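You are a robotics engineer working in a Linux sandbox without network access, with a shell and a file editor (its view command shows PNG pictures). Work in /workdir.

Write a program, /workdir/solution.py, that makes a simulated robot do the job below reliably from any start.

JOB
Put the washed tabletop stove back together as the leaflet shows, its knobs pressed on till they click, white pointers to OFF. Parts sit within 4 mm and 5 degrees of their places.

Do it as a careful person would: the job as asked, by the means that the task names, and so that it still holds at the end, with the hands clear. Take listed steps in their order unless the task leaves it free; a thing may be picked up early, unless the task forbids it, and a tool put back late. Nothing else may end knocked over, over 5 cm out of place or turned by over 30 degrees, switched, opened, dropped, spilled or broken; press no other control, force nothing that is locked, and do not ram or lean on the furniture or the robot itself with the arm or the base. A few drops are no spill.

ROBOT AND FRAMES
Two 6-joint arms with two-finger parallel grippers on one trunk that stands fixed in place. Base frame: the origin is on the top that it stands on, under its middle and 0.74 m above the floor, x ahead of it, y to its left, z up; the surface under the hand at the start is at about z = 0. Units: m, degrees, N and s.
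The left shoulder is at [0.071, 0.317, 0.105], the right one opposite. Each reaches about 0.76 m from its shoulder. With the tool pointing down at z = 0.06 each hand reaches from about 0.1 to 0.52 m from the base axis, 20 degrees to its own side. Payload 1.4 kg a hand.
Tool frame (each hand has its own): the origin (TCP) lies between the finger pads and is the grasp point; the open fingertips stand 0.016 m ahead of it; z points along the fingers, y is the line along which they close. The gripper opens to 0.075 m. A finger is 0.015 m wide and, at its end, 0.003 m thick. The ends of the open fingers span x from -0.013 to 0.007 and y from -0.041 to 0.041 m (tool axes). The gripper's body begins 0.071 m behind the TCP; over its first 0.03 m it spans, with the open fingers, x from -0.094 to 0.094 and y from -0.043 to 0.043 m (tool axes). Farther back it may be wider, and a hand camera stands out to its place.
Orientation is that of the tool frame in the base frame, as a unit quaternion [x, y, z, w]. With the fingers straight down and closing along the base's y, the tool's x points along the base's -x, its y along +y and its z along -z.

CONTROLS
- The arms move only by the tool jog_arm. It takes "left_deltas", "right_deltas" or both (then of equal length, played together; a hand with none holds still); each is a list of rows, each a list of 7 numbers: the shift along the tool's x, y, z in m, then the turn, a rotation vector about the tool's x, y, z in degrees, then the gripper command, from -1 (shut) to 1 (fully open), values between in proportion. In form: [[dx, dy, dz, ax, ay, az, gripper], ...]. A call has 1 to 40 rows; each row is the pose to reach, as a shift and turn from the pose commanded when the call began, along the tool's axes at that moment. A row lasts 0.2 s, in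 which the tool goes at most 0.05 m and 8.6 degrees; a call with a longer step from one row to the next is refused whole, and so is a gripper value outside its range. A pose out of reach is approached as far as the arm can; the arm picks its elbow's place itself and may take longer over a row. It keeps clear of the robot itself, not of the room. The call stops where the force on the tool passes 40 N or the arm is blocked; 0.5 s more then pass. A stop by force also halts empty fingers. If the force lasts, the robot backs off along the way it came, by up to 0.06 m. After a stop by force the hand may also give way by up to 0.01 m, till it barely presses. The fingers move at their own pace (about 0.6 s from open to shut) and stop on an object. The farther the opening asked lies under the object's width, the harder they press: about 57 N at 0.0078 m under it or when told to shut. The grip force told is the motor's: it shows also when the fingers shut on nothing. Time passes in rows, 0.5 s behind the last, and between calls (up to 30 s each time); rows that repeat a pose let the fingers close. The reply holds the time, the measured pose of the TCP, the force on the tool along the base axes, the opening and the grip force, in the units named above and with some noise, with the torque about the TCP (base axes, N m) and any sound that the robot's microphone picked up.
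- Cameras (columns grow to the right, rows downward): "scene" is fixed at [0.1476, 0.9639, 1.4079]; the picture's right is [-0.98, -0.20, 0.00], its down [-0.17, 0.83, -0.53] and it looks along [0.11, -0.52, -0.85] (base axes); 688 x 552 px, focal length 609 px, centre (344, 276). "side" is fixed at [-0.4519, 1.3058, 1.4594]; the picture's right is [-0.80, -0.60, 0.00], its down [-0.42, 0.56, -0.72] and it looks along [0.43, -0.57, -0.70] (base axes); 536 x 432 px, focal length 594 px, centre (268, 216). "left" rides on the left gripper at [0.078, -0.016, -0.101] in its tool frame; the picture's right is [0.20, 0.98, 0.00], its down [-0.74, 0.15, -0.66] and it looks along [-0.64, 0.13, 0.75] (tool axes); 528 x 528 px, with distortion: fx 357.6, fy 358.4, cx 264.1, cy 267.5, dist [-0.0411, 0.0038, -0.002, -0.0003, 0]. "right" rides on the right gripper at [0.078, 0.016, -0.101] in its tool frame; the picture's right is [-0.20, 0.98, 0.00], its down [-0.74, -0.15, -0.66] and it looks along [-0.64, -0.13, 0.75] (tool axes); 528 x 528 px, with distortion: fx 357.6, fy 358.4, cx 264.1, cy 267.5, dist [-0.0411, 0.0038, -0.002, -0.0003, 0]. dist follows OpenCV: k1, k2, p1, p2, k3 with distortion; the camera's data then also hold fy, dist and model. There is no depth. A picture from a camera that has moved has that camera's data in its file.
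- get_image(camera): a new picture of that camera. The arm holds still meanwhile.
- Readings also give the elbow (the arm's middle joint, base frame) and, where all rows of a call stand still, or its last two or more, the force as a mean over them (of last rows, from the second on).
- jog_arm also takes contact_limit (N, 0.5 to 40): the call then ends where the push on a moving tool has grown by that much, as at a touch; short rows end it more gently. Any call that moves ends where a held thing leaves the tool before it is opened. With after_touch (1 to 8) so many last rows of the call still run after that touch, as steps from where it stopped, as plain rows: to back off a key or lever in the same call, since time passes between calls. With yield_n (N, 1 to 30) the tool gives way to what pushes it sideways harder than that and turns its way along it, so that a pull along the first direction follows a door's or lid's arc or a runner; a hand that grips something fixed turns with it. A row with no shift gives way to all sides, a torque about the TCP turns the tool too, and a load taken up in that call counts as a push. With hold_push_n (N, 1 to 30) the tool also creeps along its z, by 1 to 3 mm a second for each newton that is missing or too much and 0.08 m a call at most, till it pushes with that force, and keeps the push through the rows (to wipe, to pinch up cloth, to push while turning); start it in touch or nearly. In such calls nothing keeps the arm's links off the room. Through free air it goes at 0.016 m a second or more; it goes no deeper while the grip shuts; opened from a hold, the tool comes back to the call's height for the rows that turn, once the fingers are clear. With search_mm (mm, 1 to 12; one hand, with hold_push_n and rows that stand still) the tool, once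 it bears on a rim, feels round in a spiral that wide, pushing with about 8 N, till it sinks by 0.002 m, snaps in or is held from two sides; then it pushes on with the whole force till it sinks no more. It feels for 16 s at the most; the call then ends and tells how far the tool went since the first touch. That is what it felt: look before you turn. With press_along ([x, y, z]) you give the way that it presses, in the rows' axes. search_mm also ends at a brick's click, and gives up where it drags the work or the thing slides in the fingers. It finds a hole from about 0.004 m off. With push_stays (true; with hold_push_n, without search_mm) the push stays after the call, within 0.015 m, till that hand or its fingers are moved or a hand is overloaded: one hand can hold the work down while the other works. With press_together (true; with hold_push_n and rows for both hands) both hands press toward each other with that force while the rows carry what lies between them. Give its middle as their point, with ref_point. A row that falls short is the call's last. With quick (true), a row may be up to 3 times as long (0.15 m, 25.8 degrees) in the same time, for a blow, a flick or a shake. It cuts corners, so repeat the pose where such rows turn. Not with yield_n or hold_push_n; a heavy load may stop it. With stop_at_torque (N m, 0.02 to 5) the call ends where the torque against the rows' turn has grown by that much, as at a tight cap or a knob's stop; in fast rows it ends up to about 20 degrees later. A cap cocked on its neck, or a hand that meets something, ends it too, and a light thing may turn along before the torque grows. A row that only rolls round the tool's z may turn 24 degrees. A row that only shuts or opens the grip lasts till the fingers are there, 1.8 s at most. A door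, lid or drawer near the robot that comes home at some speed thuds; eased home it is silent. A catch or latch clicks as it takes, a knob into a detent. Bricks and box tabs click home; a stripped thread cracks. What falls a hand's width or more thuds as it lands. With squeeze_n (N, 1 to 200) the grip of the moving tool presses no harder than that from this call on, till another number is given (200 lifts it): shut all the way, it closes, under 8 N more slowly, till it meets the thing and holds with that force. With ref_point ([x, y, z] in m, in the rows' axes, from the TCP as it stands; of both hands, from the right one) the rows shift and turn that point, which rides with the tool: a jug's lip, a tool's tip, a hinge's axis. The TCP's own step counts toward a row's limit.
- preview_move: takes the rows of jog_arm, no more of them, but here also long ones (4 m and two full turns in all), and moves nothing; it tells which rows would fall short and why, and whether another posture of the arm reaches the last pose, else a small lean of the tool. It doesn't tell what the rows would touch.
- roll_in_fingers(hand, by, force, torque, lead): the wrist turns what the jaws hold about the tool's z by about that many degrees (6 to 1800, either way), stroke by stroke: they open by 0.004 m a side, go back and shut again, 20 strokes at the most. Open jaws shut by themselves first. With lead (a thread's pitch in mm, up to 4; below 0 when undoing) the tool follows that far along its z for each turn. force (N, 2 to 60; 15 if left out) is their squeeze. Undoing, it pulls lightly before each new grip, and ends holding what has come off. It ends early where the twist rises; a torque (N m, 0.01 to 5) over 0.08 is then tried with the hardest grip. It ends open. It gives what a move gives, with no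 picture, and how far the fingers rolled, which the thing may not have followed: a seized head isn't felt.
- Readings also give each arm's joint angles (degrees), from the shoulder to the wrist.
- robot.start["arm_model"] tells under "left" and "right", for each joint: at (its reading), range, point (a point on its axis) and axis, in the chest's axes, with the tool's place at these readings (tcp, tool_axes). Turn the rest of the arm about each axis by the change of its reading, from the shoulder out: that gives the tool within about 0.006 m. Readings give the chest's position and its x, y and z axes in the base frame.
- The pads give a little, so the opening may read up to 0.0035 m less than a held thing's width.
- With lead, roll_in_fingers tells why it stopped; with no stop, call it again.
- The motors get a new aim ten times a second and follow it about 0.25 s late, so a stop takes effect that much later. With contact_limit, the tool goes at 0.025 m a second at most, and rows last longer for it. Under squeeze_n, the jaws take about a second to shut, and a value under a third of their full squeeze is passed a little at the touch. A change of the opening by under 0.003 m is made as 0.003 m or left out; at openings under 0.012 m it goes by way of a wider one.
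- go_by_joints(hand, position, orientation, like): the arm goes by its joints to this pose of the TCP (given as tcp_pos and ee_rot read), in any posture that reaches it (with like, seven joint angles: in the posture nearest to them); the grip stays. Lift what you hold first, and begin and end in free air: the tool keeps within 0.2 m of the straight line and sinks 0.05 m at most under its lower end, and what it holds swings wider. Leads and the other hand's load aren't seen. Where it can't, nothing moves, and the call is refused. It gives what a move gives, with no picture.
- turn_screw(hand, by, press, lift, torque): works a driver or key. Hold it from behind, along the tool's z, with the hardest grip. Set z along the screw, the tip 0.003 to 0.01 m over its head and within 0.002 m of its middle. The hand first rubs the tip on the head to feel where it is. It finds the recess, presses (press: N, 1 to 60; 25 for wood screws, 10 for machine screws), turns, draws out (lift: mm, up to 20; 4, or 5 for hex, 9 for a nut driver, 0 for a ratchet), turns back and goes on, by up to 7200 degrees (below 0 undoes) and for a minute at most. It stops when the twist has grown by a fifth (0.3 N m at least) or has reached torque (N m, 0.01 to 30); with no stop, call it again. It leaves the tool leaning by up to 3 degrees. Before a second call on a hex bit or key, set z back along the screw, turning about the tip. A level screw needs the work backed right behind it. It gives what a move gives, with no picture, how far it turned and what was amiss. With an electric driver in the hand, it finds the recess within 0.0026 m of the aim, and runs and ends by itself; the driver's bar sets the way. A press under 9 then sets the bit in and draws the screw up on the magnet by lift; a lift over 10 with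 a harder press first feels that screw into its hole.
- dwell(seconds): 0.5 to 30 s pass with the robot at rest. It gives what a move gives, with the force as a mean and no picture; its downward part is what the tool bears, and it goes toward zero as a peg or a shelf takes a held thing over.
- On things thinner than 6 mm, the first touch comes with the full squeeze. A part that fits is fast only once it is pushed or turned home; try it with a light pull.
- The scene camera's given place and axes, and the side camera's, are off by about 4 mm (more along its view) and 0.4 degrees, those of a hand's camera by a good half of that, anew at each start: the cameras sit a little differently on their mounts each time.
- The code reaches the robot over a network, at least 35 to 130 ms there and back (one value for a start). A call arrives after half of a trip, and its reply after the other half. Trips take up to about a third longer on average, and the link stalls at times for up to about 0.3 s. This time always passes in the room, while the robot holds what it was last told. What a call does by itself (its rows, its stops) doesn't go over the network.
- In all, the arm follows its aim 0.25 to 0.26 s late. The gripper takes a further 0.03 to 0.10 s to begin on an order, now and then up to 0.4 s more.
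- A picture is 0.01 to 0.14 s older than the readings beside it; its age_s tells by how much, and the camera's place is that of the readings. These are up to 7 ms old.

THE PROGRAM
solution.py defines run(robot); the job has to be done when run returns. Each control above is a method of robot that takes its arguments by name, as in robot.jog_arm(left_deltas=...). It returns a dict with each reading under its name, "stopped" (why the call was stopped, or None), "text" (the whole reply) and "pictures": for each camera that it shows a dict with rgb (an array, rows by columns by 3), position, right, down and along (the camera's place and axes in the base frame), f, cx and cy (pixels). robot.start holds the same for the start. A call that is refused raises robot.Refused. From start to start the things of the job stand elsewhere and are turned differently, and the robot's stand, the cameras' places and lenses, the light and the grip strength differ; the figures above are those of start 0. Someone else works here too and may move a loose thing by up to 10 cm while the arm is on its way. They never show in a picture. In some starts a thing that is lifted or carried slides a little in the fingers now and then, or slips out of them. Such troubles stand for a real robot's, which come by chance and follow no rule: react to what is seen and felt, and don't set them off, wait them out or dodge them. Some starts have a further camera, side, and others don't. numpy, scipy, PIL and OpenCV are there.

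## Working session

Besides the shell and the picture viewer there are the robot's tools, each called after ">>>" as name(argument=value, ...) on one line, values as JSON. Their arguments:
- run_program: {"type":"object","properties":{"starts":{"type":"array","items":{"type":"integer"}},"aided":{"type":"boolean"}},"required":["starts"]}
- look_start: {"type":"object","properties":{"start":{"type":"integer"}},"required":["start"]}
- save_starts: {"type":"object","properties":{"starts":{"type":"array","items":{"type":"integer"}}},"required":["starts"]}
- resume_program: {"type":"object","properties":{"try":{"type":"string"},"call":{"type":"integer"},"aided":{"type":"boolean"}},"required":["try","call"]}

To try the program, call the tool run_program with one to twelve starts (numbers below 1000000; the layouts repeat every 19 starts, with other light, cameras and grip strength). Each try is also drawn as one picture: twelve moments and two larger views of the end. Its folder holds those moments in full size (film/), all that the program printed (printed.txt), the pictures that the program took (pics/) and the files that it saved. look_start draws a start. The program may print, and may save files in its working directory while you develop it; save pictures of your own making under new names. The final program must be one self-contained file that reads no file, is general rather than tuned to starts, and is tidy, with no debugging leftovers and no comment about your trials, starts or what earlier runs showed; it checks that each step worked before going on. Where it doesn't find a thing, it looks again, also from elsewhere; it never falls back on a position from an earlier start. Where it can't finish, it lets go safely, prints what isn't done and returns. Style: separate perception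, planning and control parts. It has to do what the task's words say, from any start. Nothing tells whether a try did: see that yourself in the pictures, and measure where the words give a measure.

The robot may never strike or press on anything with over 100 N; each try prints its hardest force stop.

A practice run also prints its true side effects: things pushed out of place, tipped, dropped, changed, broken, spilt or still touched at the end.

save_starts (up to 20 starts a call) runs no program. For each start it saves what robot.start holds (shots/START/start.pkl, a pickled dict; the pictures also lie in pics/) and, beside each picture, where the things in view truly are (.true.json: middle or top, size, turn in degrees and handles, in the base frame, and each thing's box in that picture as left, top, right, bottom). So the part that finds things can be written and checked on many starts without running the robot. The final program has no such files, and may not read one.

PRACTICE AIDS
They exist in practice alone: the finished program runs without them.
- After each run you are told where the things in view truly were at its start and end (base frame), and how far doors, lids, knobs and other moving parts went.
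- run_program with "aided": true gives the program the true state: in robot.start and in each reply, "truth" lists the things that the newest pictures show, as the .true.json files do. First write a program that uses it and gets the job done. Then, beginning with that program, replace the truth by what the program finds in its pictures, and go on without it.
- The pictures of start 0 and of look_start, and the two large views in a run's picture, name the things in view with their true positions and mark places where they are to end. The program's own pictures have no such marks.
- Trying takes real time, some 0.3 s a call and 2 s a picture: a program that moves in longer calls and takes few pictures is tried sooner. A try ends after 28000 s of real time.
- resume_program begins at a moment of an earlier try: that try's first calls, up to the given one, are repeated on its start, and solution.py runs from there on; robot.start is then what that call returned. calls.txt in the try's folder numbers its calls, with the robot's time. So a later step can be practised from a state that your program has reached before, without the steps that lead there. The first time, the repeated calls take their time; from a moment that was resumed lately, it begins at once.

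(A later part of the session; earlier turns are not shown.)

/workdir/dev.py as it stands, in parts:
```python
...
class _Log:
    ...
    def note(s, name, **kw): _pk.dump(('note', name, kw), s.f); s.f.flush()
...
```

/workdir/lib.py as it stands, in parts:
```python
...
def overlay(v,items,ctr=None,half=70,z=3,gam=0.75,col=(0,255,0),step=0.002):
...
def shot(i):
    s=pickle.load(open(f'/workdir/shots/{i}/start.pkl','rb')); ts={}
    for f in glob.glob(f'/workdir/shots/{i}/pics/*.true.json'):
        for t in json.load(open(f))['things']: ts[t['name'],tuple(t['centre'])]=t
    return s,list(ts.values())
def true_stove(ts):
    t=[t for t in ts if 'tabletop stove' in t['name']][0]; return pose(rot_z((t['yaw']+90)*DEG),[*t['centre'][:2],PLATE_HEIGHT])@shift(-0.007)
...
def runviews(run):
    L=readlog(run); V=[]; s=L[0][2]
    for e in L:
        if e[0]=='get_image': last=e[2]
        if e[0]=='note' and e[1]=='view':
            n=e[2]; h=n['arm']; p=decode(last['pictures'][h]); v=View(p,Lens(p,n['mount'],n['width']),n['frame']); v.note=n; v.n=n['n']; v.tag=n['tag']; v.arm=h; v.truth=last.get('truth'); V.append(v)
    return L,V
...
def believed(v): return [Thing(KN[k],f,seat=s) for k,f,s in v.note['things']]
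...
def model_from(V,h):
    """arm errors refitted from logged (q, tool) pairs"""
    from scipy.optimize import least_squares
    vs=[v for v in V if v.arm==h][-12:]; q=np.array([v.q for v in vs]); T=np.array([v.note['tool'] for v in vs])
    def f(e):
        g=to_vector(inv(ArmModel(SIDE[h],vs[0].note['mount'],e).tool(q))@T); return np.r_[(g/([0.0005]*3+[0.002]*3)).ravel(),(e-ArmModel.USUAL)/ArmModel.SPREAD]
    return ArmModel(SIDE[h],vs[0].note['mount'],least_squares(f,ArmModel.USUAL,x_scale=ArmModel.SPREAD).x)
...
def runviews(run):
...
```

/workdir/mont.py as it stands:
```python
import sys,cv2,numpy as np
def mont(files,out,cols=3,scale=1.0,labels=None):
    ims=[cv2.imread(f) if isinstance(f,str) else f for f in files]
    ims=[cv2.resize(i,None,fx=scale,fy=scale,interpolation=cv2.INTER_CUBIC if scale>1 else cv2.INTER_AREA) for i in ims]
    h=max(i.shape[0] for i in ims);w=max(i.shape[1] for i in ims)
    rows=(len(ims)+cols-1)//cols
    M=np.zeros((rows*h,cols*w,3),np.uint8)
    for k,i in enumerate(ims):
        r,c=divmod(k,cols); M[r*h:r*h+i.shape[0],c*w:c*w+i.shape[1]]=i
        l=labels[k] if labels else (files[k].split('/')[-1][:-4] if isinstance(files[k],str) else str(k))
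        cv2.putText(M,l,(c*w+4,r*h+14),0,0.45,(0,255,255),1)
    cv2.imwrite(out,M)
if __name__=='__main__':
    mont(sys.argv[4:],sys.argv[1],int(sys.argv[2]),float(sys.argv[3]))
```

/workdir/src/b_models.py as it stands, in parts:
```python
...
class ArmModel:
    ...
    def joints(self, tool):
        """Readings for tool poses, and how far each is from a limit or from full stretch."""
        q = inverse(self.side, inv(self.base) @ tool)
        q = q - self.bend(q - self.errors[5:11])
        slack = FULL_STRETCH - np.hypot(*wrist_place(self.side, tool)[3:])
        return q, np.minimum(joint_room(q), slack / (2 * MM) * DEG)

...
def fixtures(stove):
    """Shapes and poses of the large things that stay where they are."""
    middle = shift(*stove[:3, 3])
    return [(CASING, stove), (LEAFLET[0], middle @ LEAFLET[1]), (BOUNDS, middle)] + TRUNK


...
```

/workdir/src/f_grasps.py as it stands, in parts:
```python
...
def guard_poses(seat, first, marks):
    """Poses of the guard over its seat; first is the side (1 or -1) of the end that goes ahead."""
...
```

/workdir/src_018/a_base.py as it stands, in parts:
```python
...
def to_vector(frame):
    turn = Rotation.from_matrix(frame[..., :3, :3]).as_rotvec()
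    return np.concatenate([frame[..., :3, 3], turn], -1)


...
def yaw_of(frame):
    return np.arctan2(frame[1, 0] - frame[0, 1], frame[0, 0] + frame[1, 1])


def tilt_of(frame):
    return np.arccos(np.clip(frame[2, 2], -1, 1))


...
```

```bash
cd /workdir; ls runs | tail -22; d=$(ls -d runs/020*148*); grep -n "" $d/dev.txt | sed -n '/wind guard/,$p' | head -70
```

```text
019_start63
019_start65
019_start67
019_start68
019_start70
019_start71
019_start74
020_start133
020_start134
020_start136
020_start138
020_start139
020_start140
020_start141
020_start143
020_start144
020_start147
020_start148
020_start70
021_start0
022_start0
023_start134
153:510  > wind guard 0 right final cost 4.0 lean 30
154:514    reach [0.5 1.  1. ]
155:515    width 0.007
156:522    both 0.62 [-0.5  0.6 -0.7  2.   0.5 -0.1] [   3.4  197.4   58.5   -1.9 -202.3   43.6]
157:522 Setback: a move is out of the right arm's reach
158:530    both 0.66 [-0.1  0.4  0.1  0.  -0.5  0.1] [  -0.9  198.1   52.1   -2.7 -201.8   49. ]
159:530 Setback: a move is out of the right arm's reach
160:537    both 0.63 [-0.1  0.  -0.2 -0.   0.3  0.2] [   0.2  200.    52.7    0.  -200.    48.6]
161:537 Setback: a move is out of the right arm's reach
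162:544    both 0.61 [-0.3 -0.6 -0.6 -0.8 -0.3 -0.2] [   1.3  197.3   47.3   -1.  -202.7   49.9]
163:544 Setback: a move is out of the right arm's reach
164:551    both 0.67 [0.2 1.7 0.9 1.  0.2 0.2] [  -2.3  199.9   54.8   -1.6 -200.    47.9]
165:551 Setback: a move is out of the right arm's reach
166:558    both 0.62 [-0.5 -1.2  0.7 -0.4  0.4 -0.3] [   1.4  198.8   52.4   -1.  -201.2   50.8]
167:558 Setback: a move is out of the right arm's reach
168:565    both 0.62 [ 0.2 -0.5 -1.7  0.1  0.4 -0.1] [   0.4  197.9   56.3   -1.4 -202.    50. ]
169:565 Setback: a move is out of the right arm's reach
170:573    both 0.6 [ 0.4  0.9 -0.9  0.  -0.8  0.2] [  -1.4  199.    53.9   -0.9 -200.9   50. ]
171:573 Setback: a move is out of the right arm's reach
172:574 Setback: the wind guard doesn't go home
173:575   STOP 575 stopped in row 3 (right hand): the force on the tool changed by as much as was asked; the commanded pose now lies on the row's line, as far along as the tool got
174:588    guard 0.38 [ 18.5   5.9 -59.8   0.2  -3.7   0. ]
175:590    under 0.35 [-6.3  0.1 -0.   0.  -0.  -1.9]
176:590 Setback: the wind guard isn't under the hand
177:599    guard 0.59 [ 14.1 -10.  -41.4  -3.2  -3.9  -5.1]
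178:608    guard 0.55 [ 0.2  1.8 -0.4 -0.1  0.  -0.1]
179:611    under 0.58 [-1.1 -0.1 -0.  -0.  -0.   0.9]
180:611  > wind guard 0 right final cost 10.7 lean 27
181:615    reach [-0.2  1.3  0. ]
182:616    width 0.0
183:618 Setback: the fingers missed the wind guard
184:628    guard 0.44 [ 4.  -1.5 -0.4  0.  -0.  -2. ]
185:637    guard 0.51 [ 0.9  1.5 -0.3 -0.1 -0.  -0. ]
186:640    under 0.48 [ 1.1 -0.  -0.   0.  -0.   0.8]
187:640  > wind guard 0 left final cost 9.6 lean 21
188:648    reach [-0.2  0.3 -0. ]
189:649    width 0.0025
190:651 Setback: the fingers missed the wind guard
191:661    guard 0.46 [-2.   0.6 -0.2  0.  -0.  -1.3]
192:670    guard 0.51 [ 0.4 -2.7  0.3 -0.  -0.   0.3]
193:672    under 0.6 [-1.3  0.  -0.  -0.  -0.   1.4]
194:672  > wind guard 0 left final cost 13.0 lean 21
195:678    reach [-2.1  0.6 -0.9]
196:679    width 0.0028
197:681 Setback: the fingers missed the wind guard
198:692    guard 0.57 [-13.4   3.4   0.1  -0.1  -0.    1.1]
199:692 Setback: no wind guard is within reach
200:701    guard 0.54 [-5.2 -0.8 -0.1 -0.  -0.   2.2]
201:701 Setback: no wind guard is within reach
202:710    guard 0.67 [ -7.1   5.3 -16.4   3.3   8.5   0.8]
203:710 Setback: no wind guard is within reach
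204:719    guard 0.75 [ -3.3  -0.6 -12.8  -3.9   4.9  -1.4]
205:719 Setback: no wind guard is within reach
206:728    guard 0.48 [ 0.9 -9.  14.4 -2.8 -2.8 -1.8]
207:728 Setback: no wind guard is within reach
208:737    guard 0.65 [ 7.5  1.6  6.3  0.9 -7.9  1.8]
209:737 Setback: no wind guard is within reach
210:746    guard 0.61 [-0.4  3.2 -0.2  0.  -0.   0.2]
211:746 Setback: no wind guard is within reach
212:746 Setback: no wind guard could be put on
213:747 Not put on: wind guard, knob, knob, knob.
214:747 cpu 223 clock 1861.1
```

```bash
cd /workdir; export OMP_NUM_THREADS=1; python3 g7.py 020_start148 | cut -c1-220; cat > g9.py <<'E'
from plan import *
for run in sys.argv[1:]:
    L,V=runviews(run); M={h:model_from(V,h) for h in SIDE}
    vs=[v for v in V if v.tag=='watch']
    for v in vs[:3]:
        S=v.note['stove']; g=[t for t in believed(v) if t.kind is GUARD][0]; seat=S@GUARD.seats[0]
        hold=inv(v.note['tool'])@g.frame; h=v.arm; first=-SIDE[h]
        print(run,v.n,h,'tool in guard',to_vector(inv(hold))[:3]*1e3,'lean',tilt_of(inv(hold)*[1,-1,-1,1])/DEG,'q',v.q/DEG)
        for marks in (FIRST_END_IN,SECOND_END_IN):
            q,room=M[h].joints(guard_poses(seat,first,marks)@inv(hold)); print((room/DEG).round(0)); print(q[[0,-3,-2,-1]]/DEG)
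E
python3 g9.py 020_start148 | head -40
```

```text
020_start148 [0.31 0.06 0.06] -0.6 [ 0.4  -0.25  0.01] 88
left -30 40 24:  25  16  11 p -9 b 24 | 30:  30  20  16 p -9 b 11 | 35:  33  24  19 p -9 b  0 | 40:  36  27  23 p -9 b -7 | 45:  40  31  26 p -9 b -4 | 52:  39  36  32 p -9 b -6
left -30 49 24:  23  14   9 p -9 b 33 | 30:  27  18  13 p -9 b 20 | 35:  31  22  17 p -9 b  9 | 40:  34  25  21 p -9 b -2 | 45:  38  29  24 p -9 b -7 | 52:  39  34  30 p -9 b -4
left -30 58 24:  21  11   6 p -9 b 42 | 30:  25  16  11 p -9 b 29 | 35:  29  19  14 p -9 b 18 | 40:  32  23  18 p -9 b  7 | 45:  35  26  22 p -9 b -4 | 52:  39  31  27 p -9 b -4
left -60 40 24:  25  15  10 p -9 b 24 | 30:  28  18  14 p -9 b 11 | 35:  30  21  17 p -9 b  0 | 40:  33  24  19 p -9 b -7 | 45:  36  26  22 p -9 b -4 | 52:  38  30  26 p -9 b -6
left -60 49 24:  22  13   8 p -9 b 33 | 30:  26  16  12 p -9 b 20 | 35:  28  19  14 p -9 b  9 | 40:  31  22  17 p -9 b -2 | 45:  34  25  20 p -9 b -5 | 52:  38  29  24 p -9 b -4
left -60 58 24:  20  11   6 p -9 b 42 | 30:  23  14   9 p -9 b 29 | 35:  26  17  12 p -9 b 18 | 40:  28  19  15 p -9 b  7 | 45:  31  22  17 p -9 b -4 | 52:  34  25  21 p -9 b -4
right -30 40 24:  18   5  -9 p 39 b 24 | 30:  26  15   9 p 39 b 11 | 35:  33  22  16 p 37 b  0 | 40:  40  29  23 p 35 b -7 | 45:  47  37  31 p 32 b -4 | 52:  48  48  42 p 26 b -6
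right -30 49 24:  15   1  -9 p 37 b 33 | 30:  24  12   5 p 39 b 20 | 35:  31  19  13 p 37 b  9 | 40:  38  26  21 p 35 b -2 | 45:  45  34  28 p 32 b -7 | 52:  48  45  39 p 28 b -4
right -30 58 24:  13  -6  -9 p 35 b 42 | 30:  22  10   1 p 39 b 29 | 35:  29  17  11 p 36 b 18 | 40:  36  25  19 p 34 b  7 | 45:  43  32  26 p 31 b -4 | 52:  48  43  37 p 28 b -4
right -60 40 24:  20   9   3 p 37 b 24 | 30:  27  17  12 p 34 b 11 | 35:  33  24  19 p 31 b  0 | 40:  39  30  25 p 29 b -7 | 45:  46  37  32 p 27 b -4 | 52:  46  46  42 p 22 b -6
right -60 49 24:  18   6  -1 p 36 b 33 | 30:  25  15   9 p 34 b 20 | 35:  31  21  16 p 31 b  9 | 40:  37  28  23 p 29 b -2 | 45:  44  34  30 p 27 b -5 | 52:  46  44  40 p 24 b -4
right -60 58 24:  16   3  -6 p 34 b 42 | 30:  23  12   6 p 33 b 29 | 35:  29  19  14 p 31 b 18 | 40:  35  26  21 p 28 b  7 | 45:  41  32  27 p 26 b -4 | 52:  45  42  37 p 23 b -4
020_start148 522 right tool in guard [ 0.   -0.95 55.94] lean 29.714894330954667 q [ 42.8   44.69  33.99  79.64 -20.35 -39.41]
[4. 6. 4. 6. 4. 6. 5. 7. 5. 7. 5. 7. 5. 8. 6. 8. 6. 8. 6. 9. 7.]
[[ 42.68  48.16  28.68  83.21 -19.89 -40.43]
 [ 43.22  46.43  36.31  78.26 -18.68 -40.29]
 [ 43.8   43.98  40.94  75.94 -18.43 -39.72]
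 [ 43.91  46.55  36.88  78.07 -17.81 -39.83]]
[ 3.  6.  4.  7.  5.  8.  6.  9.  7. 10.  9. 11. 10. 12. 11. 13. 15. 18.]
[[ 44.3   51.18  27.79  82.08 -17.98 -39.33]
 [ 43.91  41.83  48.23  68.81 -20.05 -38.95]
 [ 43.45  41.4   50.5   67.02 -20.31 -39.37]
 [ 43.14  39.91  55.09  63.69 -20.72 -39.56]]
020_start148 530 right tool in guard [ 0.05  0.4  56.65] lean 27.7468916490486 q [ 43.6  48.2  27.1  84.2 -19.1 -39.6]
[-57.   3. -57.   3.  -3.   4.  -1.   4.   1.   4.   2.   5.   3.   5.   3.   5.   3.   5.   3.   6.   4.]
[[   nan    nan    nan    nan    nan    nan]
 [ 43.95  50.33  28.54  83.18 -16.83 -40.31]
 [ 44.53  47.08  34.83  80.02 -16.6  -39.75]
 [ 44.63  50.37  29.32  82.89 -15.98 -39.85]]
[-57.   3.  -1.   4.   2.   5.   3.   6.   5.   7.   6.   8.   7.   9.   8.  10.  12.  15.]
[[   nan    nan    nan    nan    nan    nan]
 [ 44.63  44.21  43.47  72.27 -18.21 -39.04]
 [ 44.18  43.59  46.1   70.29 -18.46 -39.45]
 [ 43.87  41.83  51.22  66.7  -18.86 -39.64]]
020_start148 537 right tool in guard [ 0.68  0.07 56.49] lean 27.70348326810848 q [ 43.61  49.58  24.55  85.23 -19.09 -39.71]
[-57.   0. -57.   1. -57.   2. -57.   3. -57.   3.  -1.   4.   0.   4.   1.   4.   2.   5.   3.   5.   3.]
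[[   nan    nan    nan    nan    nan    nan]
 [ 43.75  51.94  25.48  85.05 -17.19 -40.31]
 [ 44.33  48.17  32.83  81.34 -16.96 -39.74]
 [ 44.43  51.86  26.48  84.64 -16.34 -39.84]]
[-57.   1. -57.   3.   1.   4.   3.   5.   4.   6.   5.   7.   6.   8.   7.   9.  11.  14.]
[[   nan    nan    nan    nan    nan    nan]
 [ 44.43  45.01  42.05  73.31 -18.58 -39.04]
 [ 43.98  44.34  44.78  71.28 -18.83 -39.45]
 [ 43.67  42.5   50.06  67.6  -19.22 -39.65]]
```

```bash
cd /workdir; tail -30 solution.py; cat runs/023_start134/printed.txt | head -30; export OMP_NUM_THREADS=1; time python3 plan.py x 1 3 5 6 14 15
```

```text
import cv2, numpy as np
def run(robot):
    ims=[]
    def pic():
        ims.append(robot.get_image(camera="left")["pictures"]["left"]["rgb"][...,::-1])
    pic()
    for g in (0.5,0.25,0.0,-1):
        r=robot.jog_arm(left_deltas=[[0,0,0,0,0,0,g]]*3); print(r["left_gripper_width"],r["left_tcp_pos"]); pic()
    cv2.imwrite("m.png",np.hstack([i[60:400,100:440] for i in ims]))
0.056 [0.5504, 0.2487, 0.0239]
0.0461 [0.5505, 0.2476, 0.0245]
0.0461 [0.5505, 0.2475, 0.0244]
0.0461 [0.5505, 0.2475, 0.0244]
1 r12/3 r0/2 r21/5 | l45/12>r0/1 l16/1 l0/0 | r30/3 r8/0 r0/0 | l16/2 l8/0 l16/1 | r24/2 | l0/3>r0/0 l27/2 l0s/4 | 66s
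3 r0/2 r45/8>>r0/2 r51/9>>r0/2 | l16/5>r0/1 l35/4 l44/10>>l16/1 | r30/3 r8/0 r0/0 | r16/1 l8/2>r0/0 l8/0 | r8/2 | r16/2 l8/3>r0/0 l8/1 | 66s
5 r8/2 r0/2 r12/4 | l0/4>r0/1 l49*/19>r0/1 l16/1 | r16/1 r16/1 r0/0 | l0/2>r8/0 l10/1 l0/0 | r16/2 | l0/2>r0/0 l0/3>r0/0 l0s/4>>l0/0 | 72s
6 r24/5 r8/2 r11/2 | l8/0 l19/4>>l0/0 l0/0 | r0/5>l0/2 r16/1 r0/0 | l8/0 l0/0 l0/0 | r24/3 | l0/1 l0/0 l0/1 | 36s
14 r16/3 r0/2 r0/2 | l24/2 l24/4 l0/0 | r24/2 r8/0 r0/0 | l16/1 l0/0 l8/1 | r16/1 | l8/2>r0/0 l0/1 l13s*/12>>l0/0 | 58s
15 r24/5 r8/2 r0/2 | l16/1 l0/1 l52/11>>l0/0 | r0/5>l0/2 r16/1 r8/0 | l8/1 l0/0 l33/5 | r24/4 | l0/1 l0/0 l24/4>>l0/0 | 56s
real	5m53.144s
user	5m45.264s
sys	0m5.785s
```

```bash
cd /workdir; for s in 139 147; do echo == $s; grep -v "^ *[0-9]*    " runs/020_start$s/dev.txt | tail -32 | cut -c1-150; done; cat o.py; python3 o.py 020_start139 | cut -c1-260 | head -20
```

```text
== 139
585  > knob 1 left final cost 1.0 lean 0
611 Setback: the left arm was held up: out of reach
616  > knob 0 left final cost 4.4 lean 0
624 Setback: the left arm was held up: out of reach
625 Setback: the left arm was held up: out of reach
626 Setback: the left arm was held up: out of reach
627 Setback: the left arm was held up: out of reach
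628 Setback: the left arm was held up: out of reach
630 Setback: the left arm was held up: out of reach
631 REFUSED go_by_joints it found no way there; nothing moved
632 Setback: the left arm was held up: out of reach
634 Setback: the left arm was held up: out of reach
634 REFUSED go_by_joints it found no way there; nothing moved
635 Setback: the left arm was held up: out of reach
635 REFUSED go_by_joints it found no way there; nothing moved
636 Setback: the left arm was held up: out of reach
636 REFUSED go_by_joints it found no way there; nothing moved
637 Setback: the left arm was held up: out of reach
637 REFUSED go_by_joints it found no way there; nothing moved
638 Setback: the left arm was held up: out of reach
638 REFUSED go_by_joints it found no way there; nothing moved
639 Setback: the left arm was held up: out of reach
639 REFUSED go_by_joints it found no way there; nothing moved
640 Setback: the left arm was held up: out of reach
640 REFUSED go_by_joints it found no way there; nothing moved
641 Setback: the left arm was held up: out of reach
641 REFUSED go_by_joints it found no way there; nothing moved
642 Setback: the left arm was held up: out of reach
642 Setback: no knob could be put on
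642 REFUSED go_by_joints it found no way there; nothing moved
643 Not put on: knob.
643 cpu 215 clock 1522.0
== 147
230  > large flame cover 0 right final cost 2.3 lean 24
255  > small flame cover 0 right final cost 0.3 lean 8
281  > medium flame cover 0 right final cost 0.3 lean 8
310  > pot support 2 left final cost 0.9 lean 16
336  > pot support 1 left final cost 0.3 lean 8
362  > pot support 0 left final cost 1.1 lean 14
401  > wind guard 0 right final cost 2.3 lean 24
481  > knob 2 left stop cost 3.8 lean 24
506  > knob 2 right final cost 0.4 lean 8
537  > knob 1 left final cost 0.9 lean 0
567  > knob 0 left stop cost 11.7 lean 12
569 Setback: the left arm was held up: out of reach
574 Setback: the left arm was held up: out of reach
579  > knob 0 left stop cost 14.2 lean 12
581 Setback: the left arm was held up: out of reach
586 Setback: the left arm was held up: out of reach
586 REFUSED go_by_joints it found no way there; nothing moved
591  > knob 0 left stop cost 16.6 lean 12
593 Setback: the left arm was held up: out of reach
598 Setback: the left arm was held up: out of reach
603  > knob 0 left stop cost 18.0 lean 21
605 Setback: the left arm was held up: out of reach
610 Setback: the left arm was held up: out of reach
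615  > knob 0 left stop cost 19.7 lean 27
617 Setback: the left arm was held up: out of reach
623  > knob 0 left stop cost 20.3 lean 23
625 Setback: the left arm was held up: out of reach
630 Setback: the left arm was held up: out of reach
635 Setback: the knob isn't under the hand
635 Setback: no knob could be put on
636 Not put on: knob.
636 cpu 401 clock 1707.0
from lib import *
def reach(run):
    L=readlog(run); n=0; prev=None; runs={e[2]['n']:e[2] for e in L if e[0]=='note' and e[1]=='run'}
    for e in L:
        if e[0] in('note','start','refused'): continue
        n+=1
        if 'out of reach' in e[2].get('text',''):
            r=runs.get(n); arm=[k for k in e[1] if k.endswith('deltas')][0][:-7]
            t=e[2]['text']; i=t.find('out of reach')
            print(run,n,r and r['tag'],arm,'q',(posture_of(e[2],arm)/DEG).round(),'goal',r and (r['last']/DEG).round(),'tcp',e[2][arm+'_tcp_pos'],'|',t[max(0,i-80):i+130].replace('\n',' '))
for r in sys.argv[1:]: reach(r)
020_start139 580 travel left q [ 57. -28. 136.  71.  -7. -44.] goal [ 57. -26. 137.  70.  -7. -45.] tcp [0.1331, 0.3934, 0.0754] | .9, 0.0, 136.2, 71.3, 96.9, 44.5] left_elbow: [0.0041, 0.213, 0.3379] left hand out of reach, approached as far as the arm can: r
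020_start139 611 travel left q [ 57. -27. 136.  71.  -6. -43.] goal [ 57. -27. 137.  70.  -7. -45.] tcp [0.1348, 0.3937, 0.0748] | 1, 0.0, 136.0, 71.0, 96.0, 43.3] left_elbow: [0.0061, 0.2149, 0.3399] left hand out of reach, approached as far as the arm can: r
020_start139 624 travel left q [ 59. -31. 132.  84.  -1. -36.] goal [-19. -16. 119.  83.   0. -21.] tcp [0.1197, 0.3546, 0.106] | , 0.0, 132.3, 84.2, 91.1, 36.1] left_elbow: [-0.0001, 0.2009, 0.3311] left hand out of reach, approached as far as the arm can: ro
020_start139 625 follow left q [ 59. -31. 132.  84.  -1. -36.] goal [ 58. -30. 128.  89.  -1. -37.] tcp [0.1197, 0.3547, 0.106] | , 0.0, 132.3, 84.2, 91.1, 36.1] left_elbow: [-0.0001, 0.2009, 0.3311] left hand out of reach, approached as far as the arm can: ro
020_start139 626 follow left q [ 59. -31. 132.  84.  -1. -36.] goal [ 58. -30. 128.  89.  -1. -37.] tcp [0.1197, 0.3547, 0.1061] | , 0.0, 132.3, 84.2, 91.1, 36.1] left_elbow: [-0.0001, 0.2009, 0.3311] left hand out of reach, approached as far as the arm can: r
020_start139 627 follow left q [ 59. -31. 132.  84.  -1. -36.] goal [ 58. -30. 128.  89.  -1. -37.] tcp [0.1196, 0.355, 0.1063] | , 0.0, 132.2, 84.2, 91.1, 35.7] left_elbow: [-0.0001, 0.2009, 0.3311] left hand out of reach, approached as far as the arm can: ro
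020_start139 628 follow left q [ 59. -31. 132.  84.  -1. -36.] goal [ 58. -30. 128.  89.  -1. -37.] tcp [0.1196, 0.355, 0.1064] | , 0.0, 132.2, 84.2, 91.1, 35.7] left_elbow: [-0.0001, 0.2009, 0.3311] left hand out of reach, approached as far as the arm can: ro
020_start139 630 follow left q [ 58. -31. 129.  87.  -1. -36.] goal [ 58. -30. 127.  89.  -1. -36.] tcp [0.1195, 0.3529, 0.1193] | 8, 0.0, 129.2, 87.3, 91.0, 36.0] left_elbow: [-0.0009, 0.202, 0.3321] left hand out of reach, approached as far as the arm can: r
020_start139 632 travel left q [ 54. -32. 129.  82.  -3. -43.] goal [ 54. -37. 136.  80.  -7. -36.] tcp [0.1353, 0.3699, 0.1163] | .3, 0.0, 129.2, 82.2, 93.5, 42.7] left_elbow: [-0.011, 0.2018, 0.328] left hand out of reach, approached as far as the arm can: r
020_start139 634 travel left q [ 54. -32. 129.  82.  -3. -43.] goal [ 54. -37. 136.  80.  -7. -36.] tcp [0.1356, 0.3698, 0.1164] | 2.4, 0.0, 129.2, 82.2, 93.4, 42.7] left_elbow: [-0.012, 0.202, 0.328] left hand out of reach, approached as far as the arm can: r
020_start139 635 travel left q [ 54. -32. 129.  82.  -3. -43.] goal [ 54. -37. 136.  80.  -7. -36.] tcp [0.1356, 0.3698, 0.1164] | 2.4, 0.0, 129.2, 82.2, 93.4, 42.7] left_elbow: [-0.012, 0.202, 0.328] left hand out of reach, approached as far as the arm can: r
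020_start139 636 travel left q [ 54. -32. 129.  82.  -3. -43.] goal [ 54. -37. 136.  80.  -7. -36.] tcp [0.1356, 0.3698, 0.1164] | 2.4, 0.0, 129.2, 82.2, 93.4, 42.7] left_elbow: [-0.012, 0.202, 0.328] left hand out of reach, approached as far as the arm can: r
020_start139 637 travel left q [ 54. -32. 129.  82.  -3. -43.] goal [ 54. -37. 136.  80.  -7. -36.] tcp [0.1356, 0.3698, 0.1164] | 2.4, 0.0, 129.2, 82.2, 93.4, 42.7] left_elbow: [-0.012, 0.202, 0.328] left hand out of reach, approached as far as the arm can: r
020_start139 638 travel left q [ 54. -32. 129.  82.  -3. -43.] goal [ 54. -37. 136.  80.  -7. -36.] tcp [0.1356, 0.3698, 0.1164] | .4, 0.0, 129.2, 82.2, 93.4, 42.7] left_elbow: [-0.0108, 0.202, 0.328] left hand out of reach, approached as far as the arm can: r
020_start139 639 travel left q [ 54. -32. 129.  82.  -3. -43.] goal [ 54. -37. 136.  80.  -7. -36.] tcp [0.1356, 0.3698, 0.1164] | .4, 0.0, 129.2, 82.2, 93.4, 42.7] left_elbow: [-0.0108, 0.202, 0.328] left hand out of reach, approached as far as the arm can: r
020_start139 640 travel left q [ 54. -32. 129.  82.  -3. -43.] goal [ 54. -37. 136.  80.  -7. -36.] tcp [0.1356, 0.3698, 0.1164] | .4, 0.0, 129.2, 82.2, 93.4, 42.7] left_elbow: [-0.0108, 0.202, 0.328] left hand out of reach, approached as far as the arm can: r
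020_start139 641 travel left q [ 54. -32. 129.  82.  -3. -43.] goal [ 54. -37. 136.  80.  -7. -36.] tcp [0.1356, 0.3698, 0.1164] | .4, 0.0, 129.2, 82.2, 93.4, 42.7] left_elbow: [-0.0108, 0.202, 0.328] left hand out of reach, approached as far as the arm can: r
020_start139 642 travel left q [ 54. -32. 129.  82.  -3. -43.] goal [ 54. -37. 136.  80.  -7. -36.] tcp [0.1356, 0.3698, 0.1164] | .4, 0.0, 129.2, 82.2, 93.4, 42.7] left_elbow: [-0.0108, 0.202, 0.328] left hand out of reach, approached as far as the arm can: r
```

```bash
cd /workdir; export OMP_NUM_THREADS=1; cat > t.py <<'E'
from plan import *
for i in range(19):
    s,ts=shot(i); S=true_stove(ts)
    lf=[t for t in ts if 'leaflet' in t['name']]
    rings=[(t['name'][:6],(np.array(t['centre'])-S[:3,3])[:2].round(3).tolist(),round(t['tilt'])) for t in ts if 'ring' in t['name'] and t['centre'][0]-S[0,3]>0.1]
    print(i,S[:2,3].round(3),round(yaw_of(S)/DEG,1),[((np.array(t['centre'])-S[:3,3]).round(3).tolist(),t['size'],t['yaw']) for t in lf],rings)
E
python3 t.py; ls shots/1/pics
```

```text
0 [0.31 0.1 ] 0.0 [] [('large ', [0.157, 0.388], 0), ('small ', [0.246, 0.294], 0), ('medium', [0.175, 0.278], 0)]
1 [0.3 0. ] 3.0 [] [('large ', [0.152, 0.33], 0), ('small ', [0.254, 0.371], 0), ('medium', [0.246, 0.254], 23)]
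2 [0.32 0.  ] 5.0 [] [('large ', [0.135, 0.317], 0), ('small ', [0.219, 0.37], 0), ('medium', [0.239, 0.277], 0)]
3 [ 0.32 -0.2 ] 4.0 [] [('large ', [0.235, 0.254], 16), ('small ', [0.127, 0.352], 0), ('medium', [0.142, 0.293], 0)]
4 [0.31 0.06] 2.0 [] [('large ', [0.154, 0.384], 0), ('small ', [0.247, 0.356], 0), ('medium', [0.193, 0.255], 0)]
5 [ 0.32 -0.1 ] 4.0 [] [('large ', [0.222, 0.366], 0), ('small ', [0.225, 0.248], 20), ('medium', [0.143, 0.298], 0)]
6 [0.26 0.09] 2.0 [] [('large ', [0.154, 0.391], 0), ('small ', [0.268, 0.408], 24), ('medium', [0.155, 0.314], 0)]
7 [0.31 0.1 ] 0.0 [] [('large ', [0.16, 0.377], 0), ('small ', [0.232, 0.3], 0), ('medium', [0.16, 0.3], 0)]
8 [0.31 0.1 ] 2.0 [] [('small ', [0.245, 0.263], 0), ('medium', [0.266, 0.372], 23)]
9 [0.26 0.05] 0.0 [] [('large ', [0.228, 0.268], 0), ('small ', [0.268, 0.365], 21), ('medium', [0.134, 0.386], 0)]
10 [0.31 0.1 ] 1.0 [] [('large ', [0.193, 0.419], 0), ('small ', [0.274, 0.402], 23), ('medium', [0.158, 0.292], 0)]
11 [0.32 0.1 ] 2.0 [] [('large ', [0.149, 0.377], 0), ('small ', [0.237, 0.321], 0), ('medium', [0.149, 0.3], 0)]
12 [0.25 0.04] -2.0 [] [('large ', [0.157, 0.353], 0), ('small ', [0.279, 0.362], 22), ('medium', [0.212, 0.275], 0)]
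13 [0.33 0.14] -1.0 [] [('large ', [0.138, 0.397], 0), ('small ', [0.252, 0.424], 24), ('medium', [0.194, 0.272], 19)]
14 [ 0.26 -0.  ] 1.0 [] [('large ', [0.159, 0.376], 0), ('small ', [0.252, 0.263], 0), ('medium', [0.132, 0.451], 0)]
15 [0.31 0.06] -1.0 [] [('large ', [0.259, 0.254], 17), ('small ', [0.229, 0.327], 0), ('medium', [0.155, 0.332], 0)]
16 [0.33 0.04] -1.0 [] [('large ', [0.137, 0.38], 0), ('small ', [0.22, 0.386], 0), ('medium', [0.191, 0.267], 0)]
17 [0.26 0.05] 3.0 [] [('large ', [0.243, 0.408], 0), ('small ', [0.26, 0.29], 0), ('medium', [0.149, 0.4], 0)]
18 [ 0.32 -0.  ] 2.0 [] [('large ', [0.145, 0.375], 0), ('small ', [0.238, 0.306], 0), ('medium', [0.145, 0.298], 0)]
000_left.json
000_left.png
000_left.true.json
000_right.json
000_right.png
000_right.true.json
000_scene.json
000_scene.png
000_scene.true.json
000_side.json
000_side.png
000_side.true.json
```

```bash
cd /workdir; export OMP_NUM_THREADS=1; grep -n "flame ring" runs/020_start134/dev.txt | head -30; for s in 136 138 148 143; do grep "flame ring" runs/020_start$s/dev.txt; done; python3 -c "
from lib import *
L,V=runviews('020_start134')
print([(v.n,v.tag) for v in V if 130<v.n<260])
"
```

```text
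33:143  > medium flame ring 0 left stop cost 15.2 lean 45
36:152 Setback: the fingers missed the medium flame ring
38:159  > medium flame ring 0 left stop cost 19.6 lean 45
41:172 Setback: the fingers missed the medium flame ring
43:179  > medium flame ring 0 left final cost 10.7 lean 33
46:190 Setback: the fingers missed the medium flame ring
47:193 Setback: no medium flame ring is within reach
49:199  > medium flame ring 0 left stop cost 25.4 lean 58
52:208 Setback: the fingers missed the medium flame ring
53:211 Setback: no medium flame ring is within reach
54:213 Setback: no medium flame ring is within reach
55:215 Setback: no medium flame ring is within reach
56:217 Setback: no medium flame ring is within reach
57:219 Setback: no medium flame ring is within reach
58:221 Setback: no medium flame ring is within reach
59:223 Setback: no medium flame ring is within reach
60:223 Setback: no medium flame ring could be put on
61:224 Not put on: large flame ring, small flame ring, medium flame ring, large flame cover, small flame cover, medium flame cover, pot support, pot support, pot support, wind guard, knob, knob, knob.
227  > medium flame ring 0 right final cost 4.5 lean 30
256  > small flame ring 0 left stop cost 4.5 lean 8
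283  > small flame ring 0 right final cost 1.1 lean 0
336  > large flame ring 0 left stop cost 11.9 lean 45
363 Setback: the large flame ring doesn't rest as it should
369  > large flame ring 0 left final cost 0.9 lean 16
158  > medium flame ring 0 left stop cost 4.2 lean 0
187  > medium flame ring 0 right final cost 1.1 lean 0
214  > small flame ring 0 left stop cost 22.7 lean 50
225 Setback: the fingers missed the small flame ring
232  > small flame ring 0 left stop cost 11.4 lean 52
261 Setback: the small flame ring doesn't rest as it should
265  > small flame ring 0 right final cost 1.1 lean 0
292  > large flame ring 0 left final cost 0.9 lean 16
 70  lacking ['large flame ring'] 16
148  > medium flame ring 0 left final cost 0.8 lean 16
180  > small flame ring 0 left final cost 0.7 lean 0
207  > large flame ring 0 left stop cost 11.0 lean 53
238  > large flame ring 0 left final cost 0.2 lean 0
 70  lacking ['small flame ring'] 16
186  > medium flame ring 0 left final cost 0.8 lean 16
276 Setback: no small flame ring is within reach
328  > small flame ring 0 left stop cost 5.1 lean 30
354  > small flame ring 0 left final cost 0.2 lean 8
382  > large flame ring 0 left final cost 0.9 lean 16
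[(138, 'transfer'), (141, 'look_at'), (143, 'hover_over'), (155, 'look_at'), (157, 'look_at'), (159, 'hover_over'), (175, 'look_at'), (177, 'look_at'), (179, 'hover_over'), (193, 'look_at'), (195, 'look_at'), (197, 'look_at'), (199, 'hover_over'), (211, 'look_at'), (213, 'look_at'), (215, 'look_at'), (217, 'look_at'), (219, 'look_at'), (221, 'look_at'), (223, 'look_at')]
```

```bash
cd /workdir; export OMP_NUM_THREADS=1; python3 -c "
from lib import *
L,V=runviews('020_start134')
ims=[]
for n in (141,143,159,199):
    v=min(V,key=lambda v:abs(v.n-n)); S=v.note['stove']
    ims.append(overlay(v,[(sh,f,(0,0,255)) for sh,f in fixtures(S)[:2]]+[(t.kind.shape,t.frame) for t in believed(v)],z=0.9,step=0.004))
mont(ims,'v/a.png',2)
"
```

```text
(no output)
```

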